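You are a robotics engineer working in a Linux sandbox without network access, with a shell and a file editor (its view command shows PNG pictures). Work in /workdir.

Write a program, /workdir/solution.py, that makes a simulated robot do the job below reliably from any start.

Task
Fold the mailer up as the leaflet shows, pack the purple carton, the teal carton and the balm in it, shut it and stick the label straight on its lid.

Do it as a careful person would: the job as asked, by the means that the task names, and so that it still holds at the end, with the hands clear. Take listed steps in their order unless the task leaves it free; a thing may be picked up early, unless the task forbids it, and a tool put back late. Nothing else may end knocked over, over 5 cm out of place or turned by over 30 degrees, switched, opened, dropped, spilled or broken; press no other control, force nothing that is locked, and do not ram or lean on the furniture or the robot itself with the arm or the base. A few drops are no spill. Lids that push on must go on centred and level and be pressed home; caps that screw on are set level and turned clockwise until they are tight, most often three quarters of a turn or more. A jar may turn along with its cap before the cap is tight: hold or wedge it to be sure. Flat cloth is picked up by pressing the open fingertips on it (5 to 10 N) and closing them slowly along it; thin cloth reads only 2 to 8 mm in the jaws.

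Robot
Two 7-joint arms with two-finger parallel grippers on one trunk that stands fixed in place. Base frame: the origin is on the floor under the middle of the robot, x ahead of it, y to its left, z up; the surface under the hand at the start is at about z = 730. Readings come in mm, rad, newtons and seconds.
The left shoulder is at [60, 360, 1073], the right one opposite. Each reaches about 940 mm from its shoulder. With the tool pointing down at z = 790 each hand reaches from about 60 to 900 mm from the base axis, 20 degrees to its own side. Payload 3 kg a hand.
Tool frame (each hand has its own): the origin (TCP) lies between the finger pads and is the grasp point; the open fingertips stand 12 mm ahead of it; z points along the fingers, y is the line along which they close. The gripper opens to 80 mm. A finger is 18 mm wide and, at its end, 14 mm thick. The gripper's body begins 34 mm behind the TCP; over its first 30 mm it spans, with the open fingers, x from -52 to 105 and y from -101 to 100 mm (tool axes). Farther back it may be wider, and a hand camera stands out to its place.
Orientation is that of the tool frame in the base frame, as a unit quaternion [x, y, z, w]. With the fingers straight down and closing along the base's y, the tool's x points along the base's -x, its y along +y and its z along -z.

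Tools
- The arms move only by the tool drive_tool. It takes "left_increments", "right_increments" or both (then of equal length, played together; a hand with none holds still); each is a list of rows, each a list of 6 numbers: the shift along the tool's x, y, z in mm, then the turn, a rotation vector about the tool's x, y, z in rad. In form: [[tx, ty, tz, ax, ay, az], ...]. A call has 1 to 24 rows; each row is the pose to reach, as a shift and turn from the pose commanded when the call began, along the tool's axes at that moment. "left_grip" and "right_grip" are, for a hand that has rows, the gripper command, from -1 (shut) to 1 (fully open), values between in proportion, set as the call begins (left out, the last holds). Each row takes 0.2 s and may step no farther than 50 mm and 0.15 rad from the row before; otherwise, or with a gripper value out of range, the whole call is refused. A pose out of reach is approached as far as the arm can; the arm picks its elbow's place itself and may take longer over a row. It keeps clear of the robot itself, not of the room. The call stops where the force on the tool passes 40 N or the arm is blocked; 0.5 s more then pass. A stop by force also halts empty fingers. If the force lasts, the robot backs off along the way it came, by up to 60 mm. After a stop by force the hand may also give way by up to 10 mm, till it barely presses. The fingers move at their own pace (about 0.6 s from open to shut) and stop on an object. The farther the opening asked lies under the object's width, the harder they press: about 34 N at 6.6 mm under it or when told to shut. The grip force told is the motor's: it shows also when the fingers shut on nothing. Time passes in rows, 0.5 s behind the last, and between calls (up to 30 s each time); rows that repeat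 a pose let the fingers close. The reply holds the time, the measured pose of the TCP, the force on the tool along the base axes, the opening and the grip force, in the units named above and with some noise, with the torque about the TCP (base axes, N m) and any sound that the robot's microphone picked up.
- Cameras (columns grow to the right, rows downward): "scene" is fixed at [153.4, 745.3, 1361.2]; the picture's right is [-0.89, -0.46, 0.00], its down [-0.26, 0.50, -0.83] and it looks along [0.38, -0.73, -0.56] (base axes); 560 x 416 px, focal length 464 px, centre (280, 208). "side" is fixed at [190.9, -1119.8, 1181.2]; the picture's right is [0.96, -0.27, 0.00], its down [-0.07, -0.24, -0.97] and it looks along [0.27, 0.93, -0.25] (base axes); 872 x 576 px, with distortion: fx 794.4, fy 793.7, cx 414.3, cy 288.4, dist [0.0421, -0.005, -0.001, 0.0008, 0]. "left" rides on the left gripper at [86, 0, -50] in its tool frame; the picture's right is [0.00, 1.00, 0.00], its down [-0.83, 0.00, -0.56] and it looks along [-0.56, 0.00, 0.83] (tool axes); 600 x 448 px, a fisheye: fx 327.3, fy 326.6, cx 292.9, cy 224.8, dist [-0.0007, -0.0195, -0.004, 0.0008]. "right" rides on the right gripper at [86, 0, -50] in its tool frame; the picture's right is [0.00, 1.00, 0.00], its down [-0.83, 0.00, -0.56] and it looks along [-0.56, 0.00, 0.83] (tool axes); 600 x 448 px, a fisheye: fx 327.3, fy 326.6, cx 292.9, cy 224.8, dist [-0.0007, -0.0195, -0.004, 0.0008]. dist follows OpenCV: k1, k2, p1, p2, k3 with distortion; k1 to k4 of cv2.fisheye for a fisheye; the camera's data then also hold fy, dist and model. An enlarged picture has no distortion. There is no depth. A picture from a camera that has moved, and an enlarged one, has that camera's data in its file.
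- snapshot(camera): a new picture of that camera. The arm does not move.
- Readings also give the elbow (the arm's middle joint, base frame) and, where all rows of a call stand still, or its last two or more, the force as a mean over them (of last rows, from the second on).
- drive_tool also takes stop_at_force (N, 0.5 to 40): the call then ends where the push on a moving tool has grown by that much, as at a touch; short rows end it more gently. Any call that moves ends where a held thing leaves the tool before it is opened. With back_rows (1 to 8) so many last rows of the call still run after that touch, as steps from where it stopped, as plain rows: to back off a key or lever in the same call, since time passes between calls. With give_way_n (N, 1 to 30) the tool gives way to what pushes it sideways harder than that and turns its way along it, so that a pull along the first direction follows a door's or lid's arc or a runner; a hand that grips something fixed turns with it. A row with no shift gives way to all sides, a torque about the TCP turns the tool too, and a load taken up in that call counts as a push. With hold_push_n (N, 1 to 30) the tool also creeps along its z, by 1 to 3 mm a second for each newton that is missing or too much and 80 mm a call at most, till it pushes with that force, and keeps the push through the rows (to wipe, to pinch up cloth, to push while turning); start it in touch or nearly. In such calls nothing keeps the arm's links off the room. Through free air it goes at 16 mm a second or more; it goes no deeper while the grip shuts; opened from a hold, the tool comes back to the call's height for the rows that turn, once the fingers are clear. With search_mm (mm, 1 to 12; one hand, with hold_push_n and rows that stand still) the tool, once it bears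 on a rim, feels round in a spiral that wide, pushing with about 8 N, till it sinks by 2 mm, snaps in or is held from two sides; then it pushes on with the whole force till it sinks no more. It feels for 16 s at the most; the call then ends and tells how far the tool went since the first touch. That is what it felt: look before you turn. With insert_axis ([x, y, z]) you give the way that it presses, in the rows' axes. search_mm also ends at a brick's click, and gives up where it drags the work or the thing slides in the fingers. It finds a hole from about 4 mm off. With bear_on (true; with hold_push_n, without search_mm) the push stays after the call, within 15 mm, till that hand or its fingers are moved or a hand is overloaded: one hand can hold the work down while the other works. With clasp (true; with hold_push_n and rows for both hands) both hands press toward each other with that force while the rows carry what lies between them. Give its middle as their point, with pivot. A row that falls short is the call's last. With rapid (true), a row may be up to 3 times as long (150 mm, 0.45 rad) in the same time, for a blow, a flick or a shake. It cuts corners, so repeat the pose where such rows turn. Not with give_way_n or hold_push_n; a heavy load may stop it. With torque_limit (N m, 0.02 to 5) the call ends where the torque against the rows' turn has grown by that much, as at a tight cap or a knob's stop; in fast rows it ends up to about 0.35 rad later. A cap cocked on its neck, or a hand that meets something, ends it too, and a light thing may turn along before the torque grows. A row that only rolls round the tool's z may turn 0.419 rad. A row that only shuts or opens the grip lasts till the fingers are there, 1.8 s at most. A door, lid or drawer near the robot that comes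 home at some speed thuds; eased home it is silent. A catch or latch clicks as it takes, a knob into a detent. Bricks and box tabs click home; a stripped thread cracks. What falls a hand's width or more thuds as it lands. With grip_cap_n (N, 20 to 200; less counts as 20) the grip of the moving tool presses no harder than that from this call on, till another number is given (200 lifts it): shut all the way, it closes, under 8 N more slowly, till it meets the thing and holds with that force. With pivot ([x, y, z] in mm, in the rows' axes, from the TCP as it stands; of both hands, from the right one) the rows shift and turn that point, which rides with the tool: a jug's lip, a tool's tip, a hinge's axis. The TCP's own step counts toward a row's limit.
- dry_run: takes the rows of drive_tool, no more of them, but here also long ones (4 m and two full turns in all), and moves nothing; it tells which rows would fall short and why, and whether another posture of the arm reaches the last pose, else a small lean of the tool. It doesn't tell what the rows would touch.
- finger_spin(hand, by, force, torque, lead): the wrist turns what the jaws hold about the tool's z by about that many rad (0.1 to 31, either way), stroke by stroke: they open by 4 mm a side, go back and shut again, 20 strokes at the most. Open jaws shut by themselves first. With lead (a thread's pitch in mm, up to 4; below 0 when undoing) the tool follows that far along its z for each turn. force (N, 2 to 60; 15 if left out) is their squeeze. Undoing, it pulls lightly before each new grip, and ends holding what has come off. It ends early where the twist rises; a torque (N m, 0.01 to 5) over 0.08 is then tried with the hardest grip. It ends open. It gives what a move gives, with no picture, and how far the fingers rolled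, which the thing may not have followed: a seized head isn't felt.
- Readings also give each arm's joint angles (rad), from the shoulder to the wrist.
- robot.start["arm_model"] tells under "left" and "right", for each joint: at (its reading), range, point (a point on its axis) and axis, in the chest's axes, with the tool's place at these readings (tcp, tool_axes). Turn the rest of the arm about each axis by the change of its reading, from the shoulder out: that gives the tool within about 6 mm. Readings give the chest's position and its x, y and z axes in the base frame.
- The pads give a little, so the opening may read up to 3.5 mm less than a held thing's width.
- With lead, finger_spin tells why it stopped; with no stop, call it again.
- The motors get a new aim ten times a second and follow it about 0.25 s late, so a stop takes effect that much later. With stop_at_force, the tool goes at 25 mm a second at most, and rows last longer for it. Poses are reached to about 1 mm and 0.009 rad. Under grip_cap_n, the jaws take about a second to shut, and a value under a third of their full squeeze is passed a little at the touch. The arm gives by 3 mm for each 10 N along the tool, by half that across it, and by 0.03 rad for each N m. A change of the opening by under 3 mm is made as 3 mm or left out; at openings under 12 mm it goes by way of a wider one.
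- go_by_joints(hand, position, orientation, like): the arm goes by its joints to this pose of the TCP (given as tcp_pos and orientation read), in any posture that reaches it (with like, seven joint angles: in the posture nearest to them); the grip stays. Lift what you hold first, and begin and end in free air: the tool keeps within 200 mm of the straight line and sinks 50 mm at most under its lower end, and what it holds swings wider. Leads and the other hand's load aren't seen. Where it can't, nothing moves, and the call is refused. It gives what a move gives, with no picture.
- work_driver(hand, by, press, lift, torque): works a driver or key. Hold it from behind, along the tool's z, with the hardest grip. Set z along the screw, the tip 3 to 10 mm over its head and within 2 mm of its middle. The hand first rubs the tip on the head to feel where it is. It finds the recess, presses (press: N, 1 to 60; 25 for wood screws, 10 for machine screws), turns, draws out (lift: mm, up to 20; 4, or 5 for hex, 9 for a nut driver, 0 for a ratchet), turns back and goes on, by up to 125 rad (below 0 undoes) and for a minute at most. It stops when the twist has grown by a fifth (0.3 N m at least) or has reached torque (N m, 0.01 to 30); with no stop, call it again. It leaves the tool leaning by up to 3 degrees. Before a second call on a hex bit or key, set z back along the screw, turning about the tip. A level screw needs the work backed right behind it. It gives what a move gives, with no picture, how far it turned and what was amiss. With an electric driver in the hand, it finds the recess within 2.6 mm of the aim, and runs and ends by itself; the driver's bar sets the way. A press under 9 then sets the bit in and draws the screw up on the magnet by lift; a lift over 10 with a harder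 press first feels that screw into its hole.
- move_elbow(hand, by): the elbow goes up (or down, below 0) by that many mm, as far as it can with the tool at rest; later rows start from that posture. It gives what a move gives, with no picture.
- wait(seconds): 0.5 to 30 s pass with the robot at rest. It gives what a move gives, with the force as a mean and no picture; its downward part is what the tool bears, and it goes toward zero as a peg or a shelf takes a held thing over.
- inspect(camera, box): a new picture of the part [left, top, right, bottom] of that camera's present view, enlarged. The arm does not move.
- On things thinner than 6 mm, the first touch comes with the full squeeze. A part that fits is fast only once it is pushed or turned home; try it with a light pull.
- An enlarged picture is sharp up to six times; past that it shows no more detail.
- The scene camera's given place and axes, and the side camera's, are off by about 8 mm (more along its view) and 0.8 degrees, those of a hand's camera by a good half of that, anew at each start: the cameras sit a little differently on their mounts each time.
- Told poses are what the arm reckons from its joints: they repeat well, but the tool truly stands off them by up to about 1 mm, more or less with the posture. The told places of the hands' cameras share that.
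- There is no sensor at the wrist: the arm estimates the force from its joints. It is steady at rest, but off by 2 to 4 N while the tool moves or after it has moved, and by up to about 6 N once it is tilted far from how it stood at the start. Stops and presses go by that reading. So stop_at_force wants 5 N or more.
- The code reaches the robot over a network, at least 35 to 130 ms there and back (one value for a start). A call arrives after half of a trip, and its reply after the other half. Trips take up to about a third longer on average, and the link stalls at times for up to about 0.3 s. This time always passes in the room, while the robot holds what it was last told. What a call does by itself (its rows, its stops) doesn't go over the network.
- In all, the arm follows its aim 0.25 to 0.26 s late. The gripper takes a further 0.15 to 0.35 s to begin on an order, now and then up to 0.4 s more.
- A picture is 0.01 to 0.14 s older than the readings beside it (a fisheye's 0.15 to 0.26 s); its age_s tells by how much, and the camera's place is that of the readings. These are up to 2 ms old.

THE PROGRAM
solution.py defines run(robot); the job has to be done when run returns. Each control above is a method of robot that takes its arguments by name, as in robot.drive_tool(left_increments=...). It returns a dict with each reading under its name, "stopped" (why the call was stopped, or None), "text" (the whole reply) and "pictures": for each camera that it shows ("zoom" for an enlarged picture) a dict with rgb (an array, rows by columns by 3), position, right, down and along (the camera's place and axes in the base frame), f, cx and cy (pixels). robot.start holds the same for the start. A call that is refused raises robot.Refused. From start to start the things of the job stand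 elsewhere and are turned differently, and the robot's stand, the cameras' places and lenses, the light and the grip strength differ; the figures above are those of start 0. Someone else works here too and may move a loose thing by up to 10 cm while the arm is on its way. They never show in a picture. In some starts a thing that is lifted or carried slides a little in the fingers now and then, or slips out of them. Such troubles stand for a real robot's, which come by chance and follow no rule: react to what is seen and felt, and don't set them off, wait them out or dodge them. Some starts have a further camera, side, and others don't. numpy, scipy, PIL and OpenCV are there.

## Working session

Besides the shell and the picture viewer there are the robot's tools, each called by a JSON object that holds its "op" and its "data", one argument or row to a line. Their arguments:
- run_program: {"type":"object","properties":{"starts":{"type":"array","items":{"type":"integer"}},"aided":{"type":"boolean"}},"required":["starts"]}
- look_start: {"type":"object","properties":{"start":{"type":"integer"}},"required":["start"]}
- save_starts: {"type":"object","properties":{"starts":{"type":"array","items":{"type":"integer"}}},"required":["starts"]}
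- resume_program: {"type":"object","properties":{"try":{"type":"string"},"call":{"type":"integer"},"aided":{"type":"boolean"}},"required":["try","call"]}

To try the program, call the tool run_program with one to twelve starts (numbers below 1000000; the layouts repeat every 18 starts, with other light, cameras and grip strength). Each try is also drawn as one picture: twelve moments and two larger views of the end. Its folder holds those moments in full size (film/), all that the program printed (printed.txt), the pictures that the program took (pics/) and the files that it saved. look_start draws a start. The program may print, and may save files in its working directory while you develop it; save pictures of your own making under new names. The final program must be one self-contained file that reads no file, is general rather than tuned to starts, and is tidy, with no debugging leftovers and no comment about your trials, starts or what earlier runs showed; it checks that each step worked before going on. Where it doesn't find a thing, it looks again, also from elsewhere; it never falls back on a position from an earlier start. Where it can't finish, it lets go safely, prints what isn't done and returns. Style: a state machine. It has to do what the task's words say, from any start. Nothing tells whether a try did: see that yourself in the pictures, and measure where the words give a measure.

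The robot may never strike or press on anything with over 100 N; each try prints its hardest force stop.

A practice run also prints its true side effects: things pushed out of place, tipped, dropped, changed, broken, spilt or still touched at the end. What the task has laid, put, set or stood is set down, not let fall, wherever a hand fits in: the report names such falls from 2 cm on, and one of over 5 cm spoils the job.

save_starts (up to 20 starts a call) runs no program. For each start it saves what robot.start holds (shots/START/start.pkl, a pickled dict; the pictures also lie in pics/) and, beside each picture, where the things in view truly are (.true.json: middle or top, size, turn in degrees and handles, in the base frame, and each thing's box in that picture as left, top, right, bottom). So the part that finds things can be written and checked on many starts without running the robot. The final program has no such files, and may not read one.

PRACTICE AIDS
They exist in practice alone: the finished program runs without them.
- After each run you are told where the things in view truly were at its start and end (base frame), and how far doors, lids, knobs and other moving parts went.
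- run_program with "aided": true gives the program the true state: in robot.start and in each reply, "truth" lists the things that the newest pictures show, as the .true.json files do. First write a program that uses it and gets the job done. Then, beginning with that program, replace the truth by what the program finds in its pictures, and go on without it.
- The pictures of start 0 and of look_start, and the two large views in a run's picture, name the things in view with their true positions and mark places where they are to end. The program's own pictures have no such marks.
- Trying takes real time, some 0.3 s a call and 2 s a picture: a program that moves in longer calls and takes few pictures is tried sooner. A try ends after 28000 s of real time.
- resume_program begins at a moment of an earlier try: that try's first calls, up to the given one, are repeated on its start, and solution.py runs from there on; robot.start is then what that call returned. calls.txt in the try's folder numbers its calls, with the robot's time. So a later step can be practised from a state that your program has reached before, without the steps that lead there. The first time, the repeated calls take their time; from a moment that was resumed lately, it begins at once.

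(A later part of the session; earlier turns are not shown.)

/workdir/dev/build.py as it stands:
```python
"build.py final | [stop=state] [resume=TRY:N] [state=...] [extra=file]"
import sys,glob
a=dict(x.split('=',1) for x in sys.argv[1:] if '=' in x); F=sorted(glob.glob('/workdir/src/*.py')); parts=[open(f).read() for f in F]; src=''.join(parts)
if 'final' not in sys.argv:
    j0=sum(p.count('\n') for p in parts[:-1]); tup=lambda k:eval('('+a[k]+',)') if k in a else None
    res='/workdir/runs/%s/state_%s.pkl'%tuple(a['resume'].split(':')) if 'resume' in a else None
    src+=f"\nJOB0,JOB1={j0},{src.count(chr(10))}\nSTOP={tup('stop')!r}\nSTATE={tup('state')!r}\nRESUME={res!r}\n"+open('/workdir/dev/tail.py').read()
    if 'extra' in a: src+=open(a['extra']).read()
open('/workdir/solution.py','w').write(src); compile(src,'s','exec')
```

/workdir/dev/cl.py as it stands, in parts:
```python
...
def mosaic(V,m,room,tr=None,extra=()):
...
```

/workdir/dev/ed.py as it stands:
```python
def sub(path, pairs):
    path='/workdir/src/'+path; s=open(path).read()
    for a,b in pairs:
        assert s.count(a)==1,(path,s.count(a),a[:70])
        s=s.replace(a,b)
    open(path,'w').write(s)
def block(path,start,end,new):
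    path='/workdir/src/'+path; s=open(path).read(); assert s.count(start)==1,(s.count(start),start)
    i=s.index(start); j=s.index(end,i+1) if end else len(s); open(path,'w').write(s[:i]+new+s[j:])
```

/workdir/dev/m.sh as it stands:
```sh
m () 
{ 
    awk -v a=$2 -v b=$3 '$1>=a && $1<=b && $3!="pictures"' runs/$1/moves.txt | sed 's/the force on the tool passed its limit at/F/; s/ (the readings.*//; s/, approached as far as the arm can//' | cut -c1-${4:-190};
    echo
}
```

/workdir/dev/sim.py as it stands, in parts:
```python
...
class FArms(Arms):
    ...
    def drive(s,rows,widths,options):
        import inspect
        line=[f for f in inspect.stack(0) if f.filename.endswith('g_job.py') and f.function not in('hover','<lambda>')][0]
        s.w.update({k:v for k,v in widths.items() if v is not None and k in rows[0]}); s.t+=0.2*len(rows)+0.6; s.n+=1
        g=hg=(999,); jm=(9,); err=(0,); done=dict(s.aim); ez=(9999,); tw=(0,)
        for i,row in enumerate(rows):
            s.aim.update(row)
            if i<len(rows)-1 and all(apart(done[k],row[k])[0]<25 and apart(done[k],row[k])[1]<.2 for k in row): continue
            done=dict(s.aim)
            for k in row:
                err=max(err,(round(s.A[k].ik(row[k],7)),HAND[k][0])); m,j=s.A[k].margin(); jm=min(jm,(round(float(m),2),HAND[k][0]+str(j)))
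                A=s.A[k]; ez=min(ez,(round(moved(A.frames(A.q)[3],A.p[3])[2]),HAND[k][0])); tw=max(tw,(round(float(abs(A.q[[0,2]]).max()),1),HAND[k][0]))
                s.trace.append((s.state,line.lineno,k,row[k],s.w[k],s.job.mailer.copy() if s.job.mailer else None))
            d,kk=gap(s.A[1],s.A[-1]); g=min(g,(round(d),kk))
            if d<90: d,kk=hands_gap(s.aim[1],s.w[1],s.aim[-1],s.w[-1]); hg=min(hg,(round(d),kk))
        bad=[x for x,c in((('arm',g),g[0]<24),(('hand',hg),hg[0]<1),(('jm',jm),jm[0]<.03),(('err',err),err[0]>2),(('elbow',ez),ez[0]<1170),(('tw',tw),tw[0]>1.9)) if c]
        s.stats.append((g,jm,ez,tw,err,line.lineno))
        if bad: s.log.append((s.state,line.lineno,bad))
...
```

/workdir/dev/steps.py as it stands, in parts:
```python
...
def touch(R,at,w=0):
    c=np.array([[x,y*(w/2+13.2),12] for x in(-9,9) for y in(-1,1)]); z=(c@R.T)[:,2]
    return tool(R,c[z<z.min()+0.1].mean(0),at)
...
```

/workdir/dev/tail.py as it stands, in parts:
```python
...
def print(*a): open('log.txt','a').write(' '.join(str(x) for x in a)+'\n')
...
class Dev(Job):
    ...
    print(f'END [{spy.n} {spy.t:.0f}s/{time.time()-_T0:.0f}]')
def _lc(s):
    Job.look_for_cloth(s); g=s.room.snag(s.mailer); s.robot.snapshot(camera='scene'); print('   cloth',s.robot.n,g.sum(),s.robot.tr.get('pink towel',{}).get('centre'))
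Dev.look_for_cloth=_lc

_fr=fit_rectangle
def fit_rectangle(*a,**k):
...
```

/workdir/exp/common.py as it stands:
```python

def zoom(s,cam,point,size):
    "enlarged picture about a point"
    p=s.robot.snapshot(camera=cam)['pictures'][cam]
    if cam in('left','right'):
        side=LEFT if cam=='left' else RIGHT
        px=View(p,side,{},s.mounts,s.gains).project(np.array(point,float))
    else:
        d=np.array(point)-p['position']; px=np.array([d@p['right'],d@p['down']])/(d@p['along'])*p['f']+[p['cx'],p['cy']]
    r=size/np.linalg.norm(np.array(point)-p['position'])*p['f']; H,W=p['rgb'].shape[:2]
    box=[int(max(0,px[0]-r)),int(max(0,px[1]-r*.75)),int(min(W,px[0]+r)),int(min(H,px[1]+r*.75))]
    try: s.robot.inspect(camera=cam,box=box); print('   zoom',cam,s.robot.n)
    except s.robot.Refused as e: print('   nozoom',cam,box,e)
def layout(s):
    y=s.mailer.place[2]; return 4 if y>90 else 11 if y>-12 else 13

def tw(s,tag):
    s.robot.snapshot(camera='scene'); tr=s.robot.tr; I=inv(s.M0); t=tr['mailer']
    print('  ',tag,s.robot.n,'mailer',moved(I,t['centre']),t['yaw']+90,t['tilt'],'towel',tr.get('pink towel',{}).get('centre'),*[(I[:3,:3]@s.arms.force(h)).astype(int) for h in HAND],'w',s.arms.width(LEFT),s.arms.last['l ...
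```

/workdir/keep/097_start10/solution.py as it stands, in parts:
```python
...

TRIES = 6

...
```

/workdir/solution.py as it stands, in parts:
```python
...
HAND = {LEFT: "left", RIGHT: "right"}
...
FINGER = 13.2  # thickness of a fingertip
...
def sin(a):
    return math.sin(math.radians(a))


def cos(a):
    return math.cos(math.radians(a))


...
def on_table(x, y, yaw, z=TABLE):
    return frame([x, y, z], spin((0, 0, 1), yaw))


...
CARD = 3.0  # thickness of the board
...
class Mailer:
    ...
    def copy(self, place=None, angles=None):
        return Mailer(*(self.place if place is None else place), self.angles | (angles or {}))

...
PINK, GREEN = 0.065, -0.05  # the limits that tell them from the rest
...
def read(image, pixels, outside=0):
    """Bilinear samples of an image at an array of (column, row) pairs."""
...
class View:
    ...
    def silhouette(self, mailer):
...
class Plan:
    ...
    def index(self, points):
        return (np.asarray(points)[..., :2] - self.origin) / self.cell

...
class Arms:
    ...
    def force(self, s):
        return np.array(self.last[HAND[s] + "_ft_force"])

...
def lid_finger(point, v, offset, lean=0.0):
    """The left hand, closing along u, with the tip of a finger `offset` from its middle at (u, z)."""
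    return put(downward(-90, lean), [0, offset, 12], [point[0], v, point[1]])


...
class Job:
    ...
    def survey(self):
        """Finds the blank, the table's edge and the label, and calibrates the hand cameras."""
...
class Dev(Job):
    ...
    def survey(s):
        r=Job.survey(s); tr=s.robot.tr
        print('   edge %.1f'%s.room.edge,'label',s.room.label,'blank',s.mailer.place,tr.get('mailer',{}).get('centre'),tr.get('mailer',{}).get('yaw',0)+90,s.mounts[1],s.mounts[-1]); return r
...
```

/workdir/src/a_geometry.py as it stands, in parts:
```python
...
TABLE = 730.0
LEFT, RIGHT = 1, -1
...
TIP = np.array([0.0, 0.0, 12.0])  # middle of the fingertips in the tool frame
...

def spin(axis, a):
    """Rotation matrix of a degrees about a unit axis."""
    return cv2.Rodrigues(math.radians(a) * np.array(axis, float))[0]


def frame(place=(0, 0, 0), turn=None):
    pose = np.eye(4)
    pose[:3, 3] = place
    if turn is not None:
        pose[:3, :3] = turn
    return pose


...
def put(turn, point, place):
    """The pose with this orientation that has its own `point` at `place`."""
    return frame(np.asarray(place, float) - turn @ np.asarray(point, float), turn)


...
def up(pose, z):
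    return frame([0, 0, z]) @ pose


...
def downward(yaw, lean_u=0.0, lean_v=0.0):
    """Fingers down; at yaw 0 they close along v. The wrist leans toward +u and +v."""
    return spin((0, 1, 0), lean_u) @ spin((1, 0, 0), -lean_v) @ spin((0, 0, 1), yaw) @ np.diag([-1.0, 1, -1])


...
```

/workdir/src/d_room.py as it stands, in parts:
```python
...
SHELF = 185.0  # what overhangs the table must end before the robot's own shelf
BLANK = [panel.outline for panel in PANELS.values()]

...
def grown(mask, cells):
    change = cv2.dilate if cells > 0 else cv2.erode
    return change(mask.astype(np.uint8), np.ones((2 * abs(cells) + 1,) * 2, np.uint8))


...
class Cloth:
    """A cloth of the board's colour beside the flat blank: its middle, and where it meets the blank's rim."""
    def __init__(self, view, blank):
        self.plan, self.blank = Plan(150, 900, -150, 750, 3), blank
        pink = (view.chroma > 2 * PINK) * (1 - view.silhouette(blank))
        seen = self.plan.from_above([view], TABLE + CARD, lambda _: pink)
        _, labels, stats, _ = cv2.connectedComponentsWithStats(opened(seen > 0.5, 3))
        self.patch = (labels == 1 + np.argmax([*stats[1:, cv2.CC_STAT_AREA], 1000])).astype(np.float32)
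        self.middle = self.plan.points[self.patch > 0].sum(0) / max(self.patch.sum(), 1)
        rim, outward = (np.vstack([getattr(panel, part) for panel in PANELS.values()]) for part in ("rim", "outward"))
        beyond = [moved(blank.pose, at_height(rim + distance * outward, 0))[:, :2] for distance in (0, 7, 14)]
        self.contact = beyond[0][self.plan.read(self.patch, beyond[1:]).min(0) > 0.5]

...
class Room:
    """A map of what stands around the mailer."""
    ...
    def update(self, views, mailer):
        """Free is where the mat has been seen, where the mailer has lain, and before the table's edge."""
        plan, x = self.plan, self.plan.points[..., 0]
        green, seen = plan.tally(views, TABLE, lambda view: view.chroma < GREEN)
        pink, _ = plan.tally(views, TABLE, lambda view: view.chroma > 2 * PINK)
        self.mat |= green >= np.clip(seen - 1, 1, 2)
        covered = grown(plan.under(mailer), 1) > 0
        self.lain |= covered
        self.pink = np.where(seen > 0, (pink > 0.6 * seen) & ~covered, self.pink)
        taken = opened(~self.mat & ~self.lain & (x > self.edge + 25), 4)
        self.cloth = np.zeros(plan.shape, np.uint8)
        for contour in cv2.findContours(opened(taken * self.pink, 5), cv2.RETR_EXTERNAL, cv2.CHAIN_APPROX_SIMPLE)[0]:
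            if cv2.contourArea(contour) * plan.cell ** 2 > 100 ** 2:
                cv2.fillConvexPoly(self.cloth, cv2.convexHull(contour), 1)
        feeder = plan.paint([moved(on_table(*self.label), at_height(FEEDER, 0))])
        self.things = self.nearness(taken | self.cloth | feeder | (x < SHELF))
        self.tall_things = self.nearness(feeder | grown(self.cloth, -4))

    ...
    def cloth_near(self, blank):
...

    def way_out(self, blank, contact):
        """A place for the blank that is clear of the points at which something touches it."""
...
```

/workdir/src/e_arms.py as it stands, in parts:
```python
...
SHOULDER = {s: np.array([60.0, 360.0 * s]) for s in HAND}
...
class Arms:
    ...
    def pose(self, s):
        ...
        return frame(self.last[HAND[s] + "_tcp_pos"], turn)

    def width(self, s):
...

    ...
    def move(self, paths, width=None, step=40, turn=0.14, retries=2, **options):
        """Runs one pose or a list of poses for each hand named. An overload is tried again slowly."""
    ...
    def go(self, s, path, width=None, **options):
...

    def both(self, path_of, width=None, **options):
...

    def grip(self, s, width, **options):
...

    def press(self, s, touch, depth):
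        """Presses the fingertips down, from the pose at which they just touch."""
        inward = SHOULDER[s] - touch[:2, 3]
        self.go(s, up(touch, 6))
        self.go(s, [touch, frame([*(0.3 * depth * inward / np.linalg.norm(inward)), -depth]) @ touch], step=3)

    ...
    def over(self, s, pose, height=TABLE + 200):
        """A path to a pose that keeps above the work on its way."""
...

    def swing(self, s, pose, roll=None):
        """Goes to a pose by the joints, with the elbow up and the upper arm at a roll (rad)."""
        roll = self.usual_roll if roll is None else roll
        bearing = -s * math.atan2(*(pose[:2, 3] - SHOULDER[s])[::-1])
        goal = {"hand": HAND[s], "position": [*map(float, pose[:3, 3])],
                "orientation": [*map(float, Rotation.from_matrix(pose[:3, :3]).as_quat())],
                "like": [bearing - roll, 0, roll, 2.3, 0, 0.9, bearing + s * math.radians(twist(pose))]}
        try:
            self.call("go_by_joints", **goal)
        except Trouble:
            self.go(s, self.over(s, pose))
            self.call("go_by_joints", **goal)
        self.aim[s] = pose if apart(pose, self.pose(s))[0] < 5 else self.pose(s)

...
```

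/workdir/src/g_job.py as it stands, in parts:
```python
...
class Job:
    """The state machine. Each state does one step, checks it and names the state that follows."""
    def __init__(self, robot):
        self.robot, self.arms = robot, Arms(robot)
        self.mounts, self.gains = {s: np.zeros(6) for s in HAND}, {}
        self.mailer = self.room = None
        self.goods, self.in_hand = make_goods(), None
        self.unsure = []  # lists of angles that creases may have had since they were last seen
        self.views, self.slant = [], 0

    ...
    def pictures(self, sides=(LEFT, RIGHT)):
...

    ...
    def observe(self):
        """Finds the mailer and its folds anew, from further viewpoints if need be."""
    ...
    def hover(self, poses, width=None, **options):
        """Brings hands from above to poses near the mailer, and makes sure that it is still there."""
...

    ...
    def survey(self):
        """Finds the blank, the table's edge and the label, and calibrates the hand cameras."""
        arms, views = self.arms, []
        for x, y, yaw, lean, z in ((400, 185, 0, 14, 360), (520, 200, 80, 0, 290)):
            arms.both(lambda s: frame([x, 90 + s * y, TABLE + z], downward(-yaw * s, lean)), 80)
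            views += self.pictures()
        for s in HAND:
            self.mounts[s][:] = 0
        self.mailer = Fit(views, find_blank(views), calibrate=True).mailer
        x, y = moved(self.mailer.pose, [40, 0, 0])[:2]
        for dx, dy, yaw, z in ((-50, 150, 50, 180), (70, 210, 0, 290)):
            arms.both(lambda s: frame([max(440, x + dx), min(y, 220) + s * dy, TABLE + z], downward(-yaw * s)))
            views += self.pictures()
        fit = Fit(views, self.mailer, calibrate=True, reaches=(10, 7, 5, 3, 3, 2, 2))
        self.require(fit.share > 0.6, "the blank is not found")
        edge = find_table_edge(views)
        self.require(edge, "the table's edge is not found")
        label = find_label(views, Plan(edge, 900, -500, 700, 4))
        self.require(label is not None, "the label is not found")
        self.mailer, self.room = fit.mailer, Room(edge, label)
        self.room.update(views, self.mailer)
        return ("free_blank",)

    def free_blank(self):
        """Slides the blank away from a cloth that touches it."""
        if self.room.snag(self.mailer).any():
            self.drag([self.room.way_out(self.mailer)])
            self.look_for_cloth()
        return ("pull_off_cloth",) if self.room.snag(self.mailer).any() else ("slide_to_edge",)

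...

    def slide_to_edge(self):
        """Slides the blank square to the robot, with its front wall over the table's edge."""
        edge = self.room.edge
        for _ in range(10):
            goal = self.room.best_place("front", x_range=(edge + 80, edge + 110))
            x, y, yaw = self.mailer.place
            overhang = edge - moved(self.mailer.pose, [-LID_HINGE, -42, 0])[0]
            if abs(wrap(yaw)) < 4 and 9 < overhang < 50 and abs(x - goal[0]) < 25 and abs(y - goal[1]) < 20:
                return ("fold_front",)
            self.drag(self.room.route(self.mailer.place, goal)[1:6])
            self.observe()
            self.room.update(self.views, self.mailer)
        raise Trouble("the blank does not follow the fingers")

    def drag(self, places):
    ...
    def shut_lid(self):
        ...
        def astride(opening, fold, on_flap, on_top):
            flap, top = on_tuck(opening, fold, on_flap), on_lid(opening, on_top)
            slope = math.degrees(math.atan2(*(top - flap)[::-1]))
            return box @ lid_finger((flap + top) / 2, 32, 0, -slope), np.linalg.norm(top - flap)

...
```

```bash
cd /workdir; cat > /tmp/e.py <<'E'
exec(open('/workdir/dev/ed.py').read())
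sub('d_room.py',[('pink = (view.chroma > 2 * PINK) * (1 - view.silhouette(blank))','pink = (view.chroma > PINK) * (1 - view.silhouette(blank))'),
('''        self.patch = (labels == 1 + np.argmax([*stats[1:, cv2.CC_STAT_AREA], 1000])).astype(np.float32)
''','''        largest = labels == 1 + np.argmax([*stats[1:, cv2.CC_STAT_AREA], CLOTH_AREA / self.plan.cell ** 2])
        self.patch = grown(grown(largest, 4), -4).astype(np.float32)
'''),('plan.cell ** 2 > 100 ** 2','plan.cell ** 2 > CLOTH_AREA'),('''BLANK = [panel''','''CLOTH_AREA = 100.0 ** 2  # the least that a cloth covers
BLANK = [panel''')])
block('g_job.py','    def free_blank(self):','    def slide_to_edge','''    def see_cloth(self):
        arms = self.arms
        arms.go(LEFT, arms.over(LEFT, frame([*self.heap - (40, 90), TABLE + 330], downward(0, 10))), 80)
        return Cloth(*self.pictures([LEFT]), self.mailer)

    def free_blank(self):
        """Slides the blank away from a cloth that touches it."""
        contact = self.see_cloth().contact
        if not len(contact):
            return ("slide_to_edge",)
        self.drag([self.room.way_out(self.mailer, contact)])
        self.observe()
        return ("unhook_cloth", 0)

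    def unhook_cloth(self, attempt):
        """If the cloth has come along, one hand holds the blank while the other folds the hem back onto its heap."""
        arms, cloth = self.arms, self.see_cloth()
        if not len(cloth.contact) or attempt == 3:
            return ("slide_to_edge",)
        point, inward = cloth.hem(RIGHT if attempt < 2 else LEFT)
        back = unit(self.heap - cloth.contact.mean(0))

        def hem(place, z):
            return put(downward(bearing(inward) % 180 - 90), TIP, [*place, TABLE + z])

        def inside(depth, z):
            return hem(point + depth * inward, z)

        hold = put(downward(90, 0, -15), [9, 0, 12], [*cloth.contact.mean(0) - 200 * back, TABLE + CARD])
        self.hover({LEFT: inside(7, 90), RIGHT: up(hold, 90)}, {LEFT: 50, RIGHT: 80})
        arms.move({LEFT: inside(7, 20), RIGHT: up(hold, 20)}, step=15)
        arms.go(LEFT, inside(7, 0), step=4)
        arms.grip(LEFT, 0)
        arms.press(RIGHT, hold, 5)
        path = [inside(*p) for p in ((7, 14), (11, 30), (21, 42), (50, 55))] + [hem(self.heap + 80 * back, 110)]
        arms.go(LEFT, path, step=12, stop_at_force=9)
        freed = not arms.last["stopped"] and arms.width(LEFT) > 1.5
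        if freed:
            arms.go(LEFT, hem(self.heap + 30 * back, 50), step=12)
        arms.grip(LEFT, 50)
        arms.both(lambda s: up(arms.aim[s], 90), step=15)
        self.observe()
        return ("slide_to_edge",) if freed else ("unhook_cloth", attempt + 1)

''')
sub('g_job.py',[('''        return ("free_blank",)

    def see''','''        if not self.room.cloth_near(self.mailer):
            return ("slide_to_edge",)
        self.heap = self.room.plan.points[self.room.cloth > 0].mean(0)
        return ("free_blank",)

    def see'''),('self.mailer = self.room = None','self.mailer = self.room = self.heap = None'),
('slope = math.degrees(math.atan2(*(top - flap)[::-1]))\n            return box @ lid_finger((flap + top) / 2, 32, 0, -slope)','return box @ lid_finger((flap + top) / 2, 32, 0, -bearing(top - flap))')])
sub('a_geometry.py',[('''def spin(axis, a):''','''def bearing(way):
    return math.degrees(math.atan2(way[1], way[0]))


def unit(vector):
    return vector / np.linalg.norm(vector)


def spin(axis, a):''')])
sub('e_arms.py',[('''        bearing = -s * math.atan2(*(pose[:2, 3] - SHOULDER[s])[::-1])''','''        swivel = -s * math.radians(bearing(pose[:2, 3] - SHOULDER[s]))'''),('[bearing - roll, 0, roll, 2.3, 0, 0.9, bearing + s','[swivel - roll, 0, roll, 2.3, 0, 0.9, swivel + s'),
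('''        inward = SHOULDER[s] - touch[:2, 3]
''','''        inward = unit(SHOULDER[s] - touch[:2, 3])
'''),('0.3 * depth * inward / np.linalg.norm(inward))','0.3 * depth * inward)')])
s=open('/workdir/dev/tail.py').read(); i=s.index('def _lc(s):'); j=s.index('_fr=fit_rectangle')
open('/workdir/dev/tail.py','w').write(s[:i]+'''def _lc(s):
    c=Job.see_cloth(s); print('   cloth',s.robot.n,len(c.contact),c.middle,s.robot.tr.get('pink towel',{}).get('centre')); return c
Dev.see_cloth=_lc
'''+s[j:])
E
python /tmp/e.py; grep -n "bearing\b" src/*.py | grep -v "bearing(" ; python dev/build.py stop="'fold_wings'"; python -m pyflakes solution.py 2>&1 | head
```

```text
python3.13: No module named pyflakes
```

{"op": "run_program", "data": {
  "starts": [22,29,31,28],
  "aided": true
}}

```text
start 22: the program ran to its end; ended at 256 s after 177 calls; force stops 5, the hardest at 44 N; side effects: mani towel was pushed out of place; picture: runs/109_start22/film.png
truly, at the start (base frame, mm): mailer middle [452.0, 220.0, 732.0], turned 18.0 degrees; purple carton middle [682.0, -126.0, 749.0], turned -138.0 degrees; mailer inside top [450.0, 223.0, 733.0], turned 18.0 degrees; teal carton middle [646.0, -83.0, 749.0], turned -140.0 degrees; balm middle [610.0, -40.0, 747.0], turned -143.0 degrees; label middle [395.0, -143.0, 805.0], turned -112.0 degrees; label feeder middle [430.0, -157.0, 767.0], turned -112.0 degrees; swatch stick middle [524.0, -318.0, 748.0], turned 89.0 degrees; goods board middle [646.0, -83.0, 733.0], turned -140.0 degrees; swatch stick middle [558.0, -318.0, 748.0], turned 90.0 degrees; swatch stick middle [591.0, -318.0, 748.0], turned 91.0 degrees; swatch stick middle [629.0, -318.0, 748.0], turned 89.0 degrees; mailer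 front wall middle [480.0, 131.0, 732.0], turned to -0.0 degrees (shut 90.0, open 0.0); stick rest middle [610.0, -320.0, 737.0], turned -90.0 degrees; swatch stick middle [663.0, -318.0, 748.0], turned 90.0 degrees; mailer right outer wall middle [575.0, 259.0, 732.0], turned to -0.3 degrees (shut 90.0, open 0.0)
truly, at the end (base frame, mm): mailer middle [460.0, 171.0, 732.0], turned -90.0 degrees; purple carton middle [682.0, -126.0, 749.0], turned -138.0 degrees; mailer inside top [464.0, 171.0, 733.0], turned -90.0 degrees; teal carton middle [646.0, -83.0, 749.0], turned -140.0 degrees; balm middle [610.0, -40.0, 747.0], turned -143.0 degrees; label middle [395.0, -143.0, 805.0], turned -112.0 degrees; mailer left inner wall middle [461.0, 370.0, 732.0], turned to -0.0 degrees (shut 90.0, open 0.0); mailer right inner wall middle [460.0, -28.0, 732.0], turned to -0.0 degrees (shut 90.0, open 0.0); mailer left front ear middle [391.0, 293.0, 761.0], turned to -11.9 degrees (shut 90.0, open 0.0); mailer left wall top middle [461.0, 336.0, 732.0], turned to 0.2 degrees (shut 90.0, open 0.0); label feeder middle [430.0, -157.0, 767.0], turned -112.0 degrees; mailer right wall top middle [460.0, 6.0, 732.0], turned to 0.1 degrees (shut 90.0, open 0.0); mailer right front ear middle [391.0, 49.0, 761.0], turned to -11.9 degrees (shut 90.0, open 0.0); mailer left outer wall middle [461.0, 301.0, 732.0], turned to -0.0 degrees (shut 90.0, open 0.0); mailer right outer wall middle [460.0, 41.0, 732.0], turned to 0.1 degrees (shut 90.0, open 0.0); mailer left back ear middle [552.0, 293.0, 732.0], turned to 0.0 degrees (shut 90.0, open 0.0)
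truly, parts that move: mailer front wall turns from 90 (shut) to 0 (open) degrees: -0 at the start, -0 to 146.6 on the way, 85.6 at the end; mailer right outer wall turns from 90 (shut) to 0 (open) degrees: -0.3 at the start, -0.3 to 0.8 on the way, 0.1 at the end; mailer back wall turns from 90 (shut) to 0 (open) degrees: 0.7 at the start, -0 to 0.7 on the way, -0 at the end; mailer left back ear turns from 90 (shut) to 0 (open) degrees: 0 at the start, 0 to 0.3 on the way, 0 at the end; mailer lid turns from 90 (shut) to 0 (open) degrees: 1.2 at the start, 0 to 1.7 on the way, -0 at the end; mailer left outer wall turns from 90 (shut) to 0 (open) degrees: 0.2 at the start, 0 to 0.6 on the way, -0 at the end; mailer left lid wing turns from 90 (shut) to 0 (open) degrees: -0 at the start, -0.8 to 0.1 on the way, 0 at the end; mailer left wall top turns from 90 (shut) to 0 (open) degrees: -0 at the start, -0 to 0.2 on the way, 0.2 at the end

start 29: the program ran to its end; ended at 200 s after 150 calls; force stops 2, the hardest at 40 N; side effects: mani towel was pushed out of place; picture: runs/109_start29/film.png
truly, at the start (base frame, mm): mailer middle [455.0, 212.0, 732.0], turned -98.0 degrees; purple carton middle [692.0, -166.0, 749.0], turned -89.0 degrees; mailer inside top [459.0, 212.0, 733.0], turned -98.0 degrees; teal carton middle [635.0, -164.0, 749.0], turned -91.0 degrees; balm middle [579.0, -163.0, 747.0], turned -94.0 degrees; label middle [354.0, -224.0, 805.0], turned -71.0 degrees; swatch stick middle [524.0, -368.0, 748.0], turned 89.0 degrees; swatch stick middle [558.0, -368.0, 748.0], turned 90.0 degrees; label feeder middle [389.0, -211.0, 767.0], turned -71.0 degrees; swatch stick middle [592.0, -368.0, 748.0], turned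 91.0 degrees; swatch stick middle [629.0, -368.0, 748.0], turned 89.0 degrees; stick rest middle [610.0, -370.0, 737.0], turned -90.0 degrees; swatch stick middle [663.0, -368.0, 748.0], turned 90.0 degrees; goods board middle [635.0, -164.0, 733.0], turned -91.0 degrees; mailer back wall middle [547.0, 200.0, 732.0], turned to -0.2 degrees (shut 90.0, open 0.0); swatch stick middle [697.0, -368.0, 748.0], turned 91.0 degrees
truly, at the end (base frame, mm): mailer middle [450.0, 130.0, 732.0], turned -90.0 degrees; purple carton middle [692.0, -166.0, 749.0], turned -89.0 degrees; mailer inside top [454.0, 130.0, 733.0], turned -90.0 degrees; teal carton middle [635.0, -164.0, 749.0], turned -91.0 degrees; balm middle [579.0, -163.0, 747.0], turned -94.0 degrees; label middle [354.0, -224.0, 805.0], turned -71.0 degrees; mailer left inner wall middle [449.0, 329.0, 736.0], turned to 0.8 degrees (shut 90.0, open 0.0); mailer right inner wall middle [451.0, -69.0, 732.0], turned to 0.3 degrees (shut 90.0, open 0.0); mailer left wall top middle [449.0, 295.0, 734.0], turned to 0.7 degrees (shut 90.0, open 0.0); pink towel middle [497.0, 430.0, 747.0], its own corners [[563.0, 574.0, 733.0], [428.0, 433.0, 733.0], [383.0, 290.0, 744.0], [666.0, 383.0, 733.0]], 42% lying open; mailer right wall top middle [451.0, -35.0, 732.0], turned to 0.2 degrees (shut 90.0, open 0.0); mailer left front ear middle [380.0, 251.0, 761.0], turned to -12.3 degrees (shut 90.0, open 0.0); mailer right front ear middle [381.0, 8.0, 761.0], turned to -12.3 degrees (shut 90.0, open 0.0); mailer left outer wall middle [449.0, 260.0, 733.0], turned to 1.9 degrees (shut 90.0, open 0.0); mailer right outer wall middle [451.0, 0.0, 732.0], turned to 0.0 degrees (shut 90.0, open 0.0); mailer left back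 ear middle [541.0, 253.0, 732.0], turned to 0.0 degrees (shut 90.0, open 0.0)
truly, parts that move: mailer back wall turns from 90 (shut) to 0 (open) degrees: -0.2 at the start, -2 to 0 on the way, 0 at the end; mailer front wall turns from 90 (shut) to 0 (open) degrees: 0 at the start, 0 to 146.9 on the way, 85.8 at the end; mailer left front ear turns from 90 (shut) to 0 (open) degrees: -0 at the start, -12.3 to 0.4 on the way, -12.3 at the end; mailer left outer wall turns from 90 (shut) to 0 (open) degrees: 1.4 at the start, -0 to 14.6 on the way, 1.9 at the end; mailer right inner wall turns from 90 (shut) to 0 (open) degrees: 0.1 at the start, 0.1 to 0.3 on the way, 0.3 at the end; mailer left wall top turns from 90 (shut) to 0 (open) degrees: 1.5 at the start, -5.5 to 5.4 on the way, 0.7 at the end; mailer left inner wall turns from 90 (shut) to 0 (open) degrees: 1.3 at the start, -6.5 to 4.7 on the way, 0.8 at the end; mailer right wall top turns from 90 (shut) to 0 (open) degrees: 0.1 at the start, 0.1 to 0.2 on the way, 0.2 at the end

start 31: the program ran to its end; ended at 226 s after 158 calls; force stops 2, the hardest at 40 N; side effects: none; picture: runs/109_start31/film.png
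truly, at the start (base frame, mm): mailer middle [452.0, 232.0, 732.0], turned -106.0 degrees; purple carton middle [698.0, -30.0, 749.0], turned -73.0 degrees; mailer inside top [455.0, 231.0, 733.0], turned -106.0 degrees; teal carton middle [643.0, -45.0, 749.0], turned -75.0 degrees; balm middle [589.0, -60.0, 747.0], turned -78.0 degrees; label middle [372.0, -163.0, 805.0], turned -83.0 degrees; mailer back wall middle [541.0, 206.0, 732.0], turned to -0.1 degrees (shut 90.0, open 0.0); mailer front wall middle [363.0, 258.0, 732.0], turned to -0.0 degrees (shut 90.0, open 0.0); mailer right outer wall middle [415.0, 107.0, 732.0], turned to 0.2 degrees (shut 90.0, open 0.0); mailer right back ear middle [506.0, 89.0, 732.0], turned to 0.1 degrees (shut 90.0, open 0.0); mailer left outer wall middle [488.0, 357.0, 732.0], turned to 1.0 degrees (shut 90.0, open 0.0); mailer left back ear middle [574.0, 324.0, 732.0], turned to -0.0 degrees (shut 90.0, open 0.0); mailer right front ear middle [330.0, 140.0, 732.0], turned to 0.1 degrees (shut 90.0, open 0.0); mailer right wall top middle [406.0, 74.0, 732.0], turned to -0.0 degrees (shut 90.0, open 0.0); mailer left front ear middle [398.0, 375.0, 732.0], turned to -0.0 degrees (shut 90.0, open 0.0); mailer lid middle [629.0, 181.0, 732.0], turned to 0.1 degrees (shut 90.0, open 0.0)
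truly, at the end (base frame, mm): mailer middle [465.0, 181.0, 732.0], turned -90.0 degrees; purple carton middle [698.0, -30.0, 749.0], turned -73.0 degrees; mailer inside top [469.0, 181.0, 733.0], turned -90.0 degrees; teal carton middle [643.0, -45.0, 749.0], turned -75.0 degrees; balm middle [589.0, -60.0, 747.0], turned -78.0 degrees; label middle [372.0, -163.0, 805.0], turned -83.0 degrees; mailer left inner wall middle [465.0, 380.0, 735.0], turned to 1.4 degrees (shut 90.0, open 0.0); mailer right inner wall middle [464.0, -18.0, 732.0], turned to 0.0 degrees (shut 90.0, open 0.0); mailer left wall top middle [465.0, 346.0, 733.0], turned to 1.4 degrees (shut 90.0, open 0.0); mailer right wall top middle [465.0, 16.0, 732.0], turned to 0.1 degrees (shut 90.0, open 0.0); mailer left front ear middle [395.0, 303.0, 761.0], turned to -11.0 degrees (shut 90.0, open 0.0); mailer right front ear middle [395.0, 59.0, 761.0], turned to -11.0 degrees (shut 90.0, open 0.0); mailer left outer wall middle [465.0, 311.0, 732.0], turned to 1.0 degrees (shut 90.0, open 0.0); mailer right outer wall middle [465.0, 51.0, 732.0], turned to 0.1 degrees (shut 90.0, open 0.0); mailer right back ear middle [556.0, 58.0, 732.0], turned to 0.1 degrees (shut 90.0, open 0.0); mailer left back ear middle [557.0, 303.0, 732.0], turned to 0.0 degrees (shut 90.0, open 0.0)
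truly, parts that move: mailer back wall turns from 90 (shut) to 0 (open) degrees: -0.1 at the start, -0.9 to -0 on the way, -0 at the end; mailer front wall turns from 90 (shut) to 0 (open) degrees: -0 at the start, -0 to 145.9 on the way, 84.5 at the end; mailer right outer wall turns from 90 (shut) to 0 (open) degrees: 0.2 at the start, -0 to 0.7 on the way, 0.1 at the end; mailer right back ear turns from 90 (shut) to 0 (open) degrees: 0.1 at the start, -0 to 0.3 on the way, 0.1 at the end; mailer left outer wall turns from 90 (shut) to 0 (open) degrees: 1 at the start, -0 to 11 on the way, 1 at the end; mailer left back ear turns from 90 (shut) to 0 (open) degrees: -0 at the start, -0 to -0 on the way, 0 at the end; mailer right front ear turns from 90 (shut) to 0 (open) degrees: 0.1 at the start, -26.3 to 1 on the way, -11 at the end; mailer right wall top turns from 90 (shut) to 0 (open) degrees: -0 at the start, -0 to 0.1 on the way, 0.1 at the end

start 28: the program ran to its end; ended at 104 s after 82 calls; force stops 0; side effects: none; picture: runs/109_start28/film.png
truly, at the start (base frame, mm): mailer middle [491.0, 289.0, 732.0], turned -101.0 degrees; purple carton middle [719.0, -14.0, 749.0], turned -94.0 degrees; mailer inside top [495.0, 289.0, 733.0], turned -101.0 degrees; teal carton middle [662.0, -8.0, 749.0], turned -96.0 degrees; balm middle [606.0, -2.0, 747.0], turned -99.0 degrees; label middle [366.0, -79.0, 805.0], turned -95.0 degrees; label feeder middle [404.0, -82.0, 767.0], turned -95.0 degrees; mailer left front ear middle [425.0, 427.0, 732.0], turned to -0.0 degrees (shut 90.0, open 0.0); mailer front wall middle [400.0, 307.0, 732.0], turned to 0.0 degrees (shut 90.0, open 0.0); mailer left outer wall middle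 [516.0, 417.0, 732.0], turned to -0.0 degrees (shut 90.0, open 0.0); mailer left wall top middle [523.0, 451.0, 732.0], turned to 0.7 degrees (shut 90.0, open 0.0); mailer left inner wall middle [530.0, 485.0, 732.0], turned to 0.6 degrees (shut 90.0, open 0.0); mailer left back ear middle [605.0, 392.0, 732.0], turned to -0.0 degrees (shut 90.0, open 0.0); mailer back wall middle [583.0, 271.0, 732.0], turned to -0.0 degrees (shut 90.0, open 0.0); mailer right front ear middle [378.0, 187.0, 732.0], turned to -0.0 degrees (shut 90.0, open 0.0); mailer right outer wall middle [466.0, 162.0, 732.0], turned to 0.1 degrees (shut 90.0, open 0.0)
truly, at the end (base frame, mm): mailer middle [470.0, 224.0, 732.0], turned -90.0 degrees; purple carton middle [719.0, -14.0, 749.0], turned -94.0 degrees; mailer inside top [474.0, 224.0, 733.0], turned -90.0 degrees; teal carton middle [662.0, -8.0, 749.0], turned -96.0 degrees; balm middle [606.0, -2.0, 747.0], turned -99.0 degrees; label middle [366.0, -79.0, 805.0], turned -95.0 degrees; mailer right inner wall middle [470.0, 25.0, 732.0], turned to -0.0 degrees (shut 90.0, open 0.0); mailer left inner wall middle [470.0, 423.0, 732.0], turned to 0.6 degrees (shut 90.0, open 0.0); mailer right wall top middle [470.0, 59.0, 732.0], turned to 0.1 degrees (shut 90.0, open 0.0); mailer right front ear middle [400.0, 102.0, 761.0], turned to -10.5 degrees (shut 90.0, open 0.0); mailer left wall top middle [470.0, 389.0, 732.0], turned to 0.6 degrees (shut 90.0, open 0.0); mailer left front ear middle [400.0, 346.0, 761.0], turned to -10.5 degrees (shut 90.0, open 0.0); label feeder middle [404.0, -82.0, 767.0], turned -95.0 degrees; mailer right outer wall middle [470.0, 94.0, 732.0], turned to 0.0 degrees (shut 90.0, open 0.0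); mailer left outer wall middle [470.0, 354.0, 732.0], turned to 0.0 degrees (shut 90.0, open 0.0); mailer right back ear middle [562.0, 102.0, 732.0], turned to 0.0 degrees (shut 90.0, open 0.0)
truly, parts that move: mailer left front ear turns from 90 (shut) to 0 (open) degrees: -0 at the start, -10.5 to -0 on the way, -10.5 at the end; mailer front wall turns from 90 (shut) to 0 (open) degrees: 0 at the start, 0 to 145.6 on the way, 84.4 at the end; mailer left outer wall turns from 90 (shut) to 0 (open) degrees: -0 at the start, -0 to 0.8 on the way, 0 at the end; mailer left wall top turns from 90 (shut) to 0 (open) degrees: 0.7 at the start, 0.6 to 0.7 on the way, 0.6 at the end; mailer left inner wall turns from 90 (shut) to 0 (open) degrees: 0.6 at the start, 0.6 to 0.6 on the way, 0.6 at the end; mailer left back ear turns from 90 (shut) to 0 (open) degrees: -0 at the start, -0 to 0.1 on the way, 0.1 at the end; mailer back wall turns from 90 (shut) to 0 (open) degrees: -0 at the start, -0 to -0 on the way, -0 at the end; mailer right front ear turns from 90 (shut) to 0 (open) degrees: -0 at the start, -25.5 to -0 on the way, -10.5 at the end
```

```bash
cd /workdir; for d in runs/109*; do echo == $d; grep -v "^   edge\|^   see" $d/log.txt | cut -c1-130; done
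```

```text
== runs/109_start22
[0 0s/0] survey
[16 14s/24] free_blank
   cloth 19 20 [541.3 534.9] [511.0, 535.0, 754.0]
   ! 26 drag 268 stopped in row 10 (right hand): the force on the tool passed its limit at 40 N (the readings are from after the s
[33 38s/76] unhook_cloth 0
   cloth 36 19 [532.5 503.7] [507.0, 512.0, 748.0]
[54 83s/222] slide_to_edge
   ! 89 drag 268 stopped in row 2 (left hand): the force on the tool passed its limit at 44 N (the readings are from after the sto
   ! 91 drag 268 stopped in row 3 (left hand): the force on the tool passed its limit at 41 N (the readings are from after the sto
   ! 106 drag 268 stopped in row 5 (left hand): the force on the tool passed its limit at 42 N (the readings are from after the st
   ! 108 drag 268 stopped in row 7 (right hand): the force on the tool passed its limit at 40 N (the readings are from after the s
[143 205s/464] fold_front
[161 237s/524] make_room lid fold_wings
   towel [] [[507.0, 512.0, 748.0]]
END [177 255s/558]
== runs/109_start28
[0 0s/0] survey
[16 13s/24] free_blank
   cloth 19 21 [579.3 579.9] [559.0, 584.0, 753.0]
[32 36s/59] unhook_cloth 0
   cloth 35 0 [574.9 573.3] [558.0, 583.0, 752.0]
[35 41s/63] slide_to_edge
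[48 58s/89] fold_front
[66 88s/134] make_room lid fold_wings
   towel [] [[558.0, 583.0, 752.0]]
END [82 103s/160]
== runs/109_start29
[0 0s/0] survey
[16 14s/26] free_blank
   cloth 19 30 [534.5 486.0] [509.0, 485.0, 753.0]
[32 34s/69] unhook_cloth 0
   cloth 35 30 [529.5 443.9] [506.0, 444.0, 748.0]
   ! 45 unhook_cloth 235 stopped in row 10 (right hand): the force on the tool passed its limit at 40 N (the readings are from aft
[51 63s/142] unhook_cloth 1
   cloth 54 24 [527.8 444.7] [503.0, 439.0, 747.0]
   ! 64 unhook_cloth 235 stopped in row 9 (right hand): the force on the tool passed its limit at 40 N (the readings are from afte
[70 89s/219] unhook_cloth 2
   cloth 73 20 [529.2 443.8] [506.0, 437.0, 748.0]
   ! 83 unhook_cloth 235 stopped in row 12 (left hand): the force on the tool changed by as much as was asked; the commanded pose 
[89 119s/340] unhook_cloth 3
   cloth 92 24 [534.9 449.2] [513.0, 441.0, 749.0]
[92 123s/344] slide_to_edge
[117 152s/416] fold_front
[134 182s/474] make_room lid fold_wings
   towel [] [[497.0, 430.0, 747.0]]
END [150 199s/516]
== runs/109_start31
[0 0s/0] survey
[16 14s/24] free_blank
   cloth 19 16 [578.6 528.1] [559.0, 535.0, 753.0]
[32 34s/58] unhook_cloth 0
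   cloth 35 8 [571.0 514.2] [553.0, 526.0, 750.0]
   ! 45 unhook_cloth 235 stopped in row 8 (right hand): the force on the tool passed its limit at 40 N (the readings are from afte
[52 66s/155] unhook_cloth 1
   cloth 55 14 [572.1 511.6] [553.0, 523.0, 749.0]
   ! 65 unhook_cloth 235 stopped in row 11 (left hand): the force on the tool changed by as much as was asked; the commanded pose 
[71 94s/235] unhook_cloth 2
   cloth 74 21 [579.7 519.9] [557.0, 525.0, 749.0]
   ! 89 unhook_cloth 235 stopped in row 18 (right hand): the force on the tool passed its limit at 40 N (the readings are from aft
[95 138s/383] unhook_cloth 3
   cloth 98 8 [609.3 534.3] [588.0, 544.0, 757.0]
[98 143s/387] slide_to_edge
[124 177s/469] fold_front
[142 209s/532] make_room lid fold_wings
   towel [] [[588.0, 544.0, 757.0]]
END [158 226s/570]
```

```bash
cd /workdir; for r in 109_start22 109_start29 109_start31; do cp -r runs/$r keep/; done; . dev/m.sh; m 109_start22 41 49 100; m 109_start29 41 47 100; m 109_start29 60 64 100;  m 109_start31 41 45 100;  m 109_start31 61 65 130; m 109_start31 84 90 100; cat > /tmp/t.py <<'E'
__name__='x'; exec(open('/workdir/dev/cl.py').read()); ims=[]
for run,N in(('109_start22',(36,54,68,143)),('109_start31',(35,55,74,98))):
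    for n in N:
        n=min(looks(run),key=lambda x:abs(x-n)); V,e=loadlook(run,n); m=mailer_of(e); c=Cloth(V[0],m); R=Room(0,0); R.cloth=np.zeros(R.plan.shape,np.uint8); H=[c.hem(s) for s in(RIGHT,LEFT)] if len(c.contact) else []
        ims.append(mosaic(V,m,R,e['truth'].get('pink towel'),[p+k*i for p,i in H for k in(-22,0,40)]))
cv2.imwrite('/workdir/v/a.png',np.vstack([np.hstack(ims[:4]),np.hstack(ims[4:])]))
E
python /tmp/t.py; ls runs/109_start22/pics | tail -4
```

```text
41 50 unhook_cloth 230  L[207 -158 20] F[1 1 -1] w49.9 R[123 48 26] F[-1 0 0] w80.1
42 52 unhook_cloth 231  L[207 -159 3] F[0 3 12] w50.2
43 53 unhook_cloth 232  L[206 -160 4] F[-1 0 11] w4.0
44 54 unhook_cloth 233  R[122 48 12] F[-1 0 0] w80.1
45 56 unhook_cloth 233  R[122 48 5] F[-2 0 10] w79.9
46 66 unhook_cloth 235  L[375 -275 104] F[-1 2 1] w2.9
47 68 unhook_cloth 235  L[392 -290 110] F[-2 2 1] w2.9
48 70 unhook_cloth 238  L[360 -252 50] F[0 1 0] w2.9
49 76 unhook_cloth 239  L[360 -252 50] F[-1 1 0] w50.4

41 47 unhook_cloth 231  L[79 215 4] F[-2 0 8] w50.0
42 48 unhook_cloth 232  L[79 216 4] F[-2 3 8] w3.8
43 49 unhook_cloth 233  R[-69 44 11] F[1 1 0] w80.1
44 51 unhook_cloth 233  R[-70 44 5] F[1 -1 11] w79.8
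45 54 unhook_cloth 235  L[53 248 54] F[0 0 -4] w3.5 stopped in row 10 (right hand): F 40 N
46 56 unhook_cloth 239  L[53 248 54] F[-2 1 -2] w50.4
47 58 unhook_cloth 240  L[52 247 143] F[-1 2 -3] w50.4 R[-70 45 95] F[1 1 1] w80.1

60 75 unhook_cloth 231  L[81 209 3] F[-4 2 7] w50.0
61 77 unhook_cloth 232  L[83 209 4] F[0 4 7] w3.1
62 77 unhook_cloth 233  R[-95 64 11] F[0 2 1] w80.1
63 79 unhook_cloth 233  R[-96 64 5] F[-1 2 10] w79.8
64 82 unhook_cloth 235  L[91 242 52] F[-1 3 -1] w3.1 stopped in row 9 (right hand): F 40 N

41 46 unhook_cloth 231  L[57 249 3] F[-3 -2 8] w49.7
42 52 unhook_cloth 232  L[57 250 4] F[-2 1 9] w6.1
43 52 unhook_cloth 233  R[-32 45 12] F[0 1 0] w79.9
44 54 unhook_cloth 233  R[-32 45 6] F[1 0 10] w79.9
45 57 unhook_cloth 235  L[47 264 43] F[0 0 -1] w6.1 stopped in row 8 (right hand): F 40 N

61 78 unhook_cloth 231  L[71 242 4] F[-4 1 7] w49.7
62 80 unhook_cloth 232  L[72 242 3] F[-2 1 8] w4.3
63 81 unhook_cloth 233  R[-59 50 11] F[-1 0 3] w79.9
64 82 unhook_cloth 233  R[-59 50 6] F[1 -2 10] w79.9
65 86 unhook_cloth 235  L[68 288 56] F[-2 -1 -2] w4.3 stopped in row 11 (left hand): the force on the tool changed by as much as w

84 116 unhook_cloth 230  L[-22 266 21] F[-2 -1 0] w49.7 R[-105 67 25] F[-1 1 2] w79.9
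85 118 unhook_cloth 231  L[-21 267 8] F[-6 -2 17] w49.7
86 120 unhook_cloth 232  L[-18 266 8] F[-1 -4 18] w11.9
87 120 unhook_cloth 233  R[-104 67 12] F[1 1 2] w79.9
88 122 unhook_cloth 233  R[-104 67 5] F[0 0 11] w79.9
89 129 unhook_cloth 235  L[62 317 82] F[-2 -1 0] w8.6 stopped in row 18 (right hand): F 40 N
90 131 unhook_cloth 239  L[61 317 81] F[-2 0 0] w50.4

206_scene.json
206_scene.png
207_side.json
207_side.png
```

View /workdir/v/a.png

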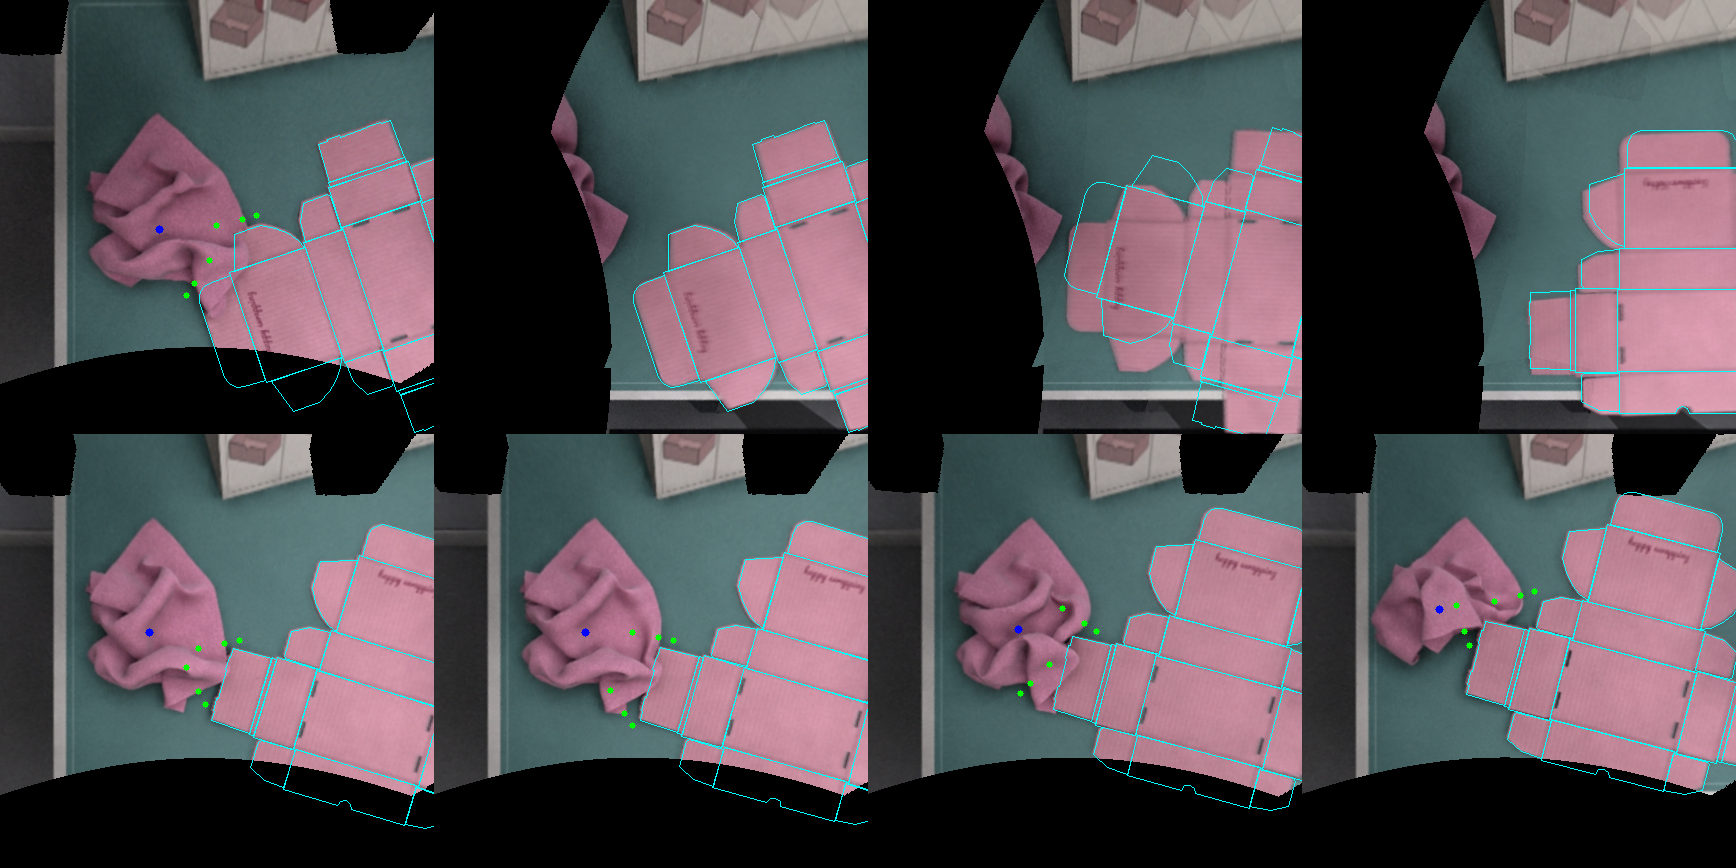

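```bash
cd /workdir; cat exp/common.py - > exp/c.py <<'E'
VAR=dict(flat40=(0,0,40,-1),light=(0,0,40,1.2),lean15=(0,15,40,-1),lean35=(0,35,40,-1),shut=(0,0,0,-1),side25=(25,0,0,-1),corner=(20,20,0,-1),flat80=(0,0,80,-1))
def exp(s):
    s.survey(); A=s.arms; s.drag([np.array([s.room.edge+150,s.mailer.place[1],s.mailer.place[2]])]); s.observe(); home=s.mailer.place.copy()
    for name,(lu,lv,gap,z) in VAR.items():
        start=s.mailer.place.copy()
        def hand(h,place,zz):
            T=downward(-90*h,-lu,-h*lv); c=np.array([(x,y,12) for x in(-9,9) for y in(-gap/2-FINGER,gap/2+FINGER)]); hh=c@T[2]
            return on_table(*place)@put(T,c[hh<hh.min()+.1].mean(0),[0,h*(130 if lv<18 else 195),zz])
        A.move({h:A.over(h,hand(h,start,40)) for h in HAND},gap); A.both(lambda h:hand(h,start,10)); A.both(lambda h:hand(h,start,z),step=3)
        F=[int(A.force(h)[2]) for h in HAND]; stops=[]; P=[home+np.array([12*math.sin(k*.5),10*math.cos(k*.5),3*math.sin(k*.3)]) for k in range(140)]
        P=[start+(P[0]-start)*t for t in(.25,.5,.75)]+P; k=0
        while k<len(P):
            try: A.both(lambda h:[hand(h,p,z) for p in P[k:k+24]],retries=0); k+=24
            except Trouble as e:
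                m=re.search(r'row (\d+) \((\w).*limit at (\d+)',str(e))
                if not m: stops.append(str(e)); break
                stops.append(m[2]+m[3]); k+=int(m[1])
        s.mailer=s.mailer.copy(P[-1]); A.both(lambda h:up(A.aim[h],60)); s.observe(); print('VAR',name,F,s.mailer.place-P[-1],*stops)
Dev.exp=exp
E
python dev/build.py state="'exp'" extra=exp/c.py; sed -i 's/^TRIES = 6/TRIES = 1/' solution.py
```

```text
(no output)
```

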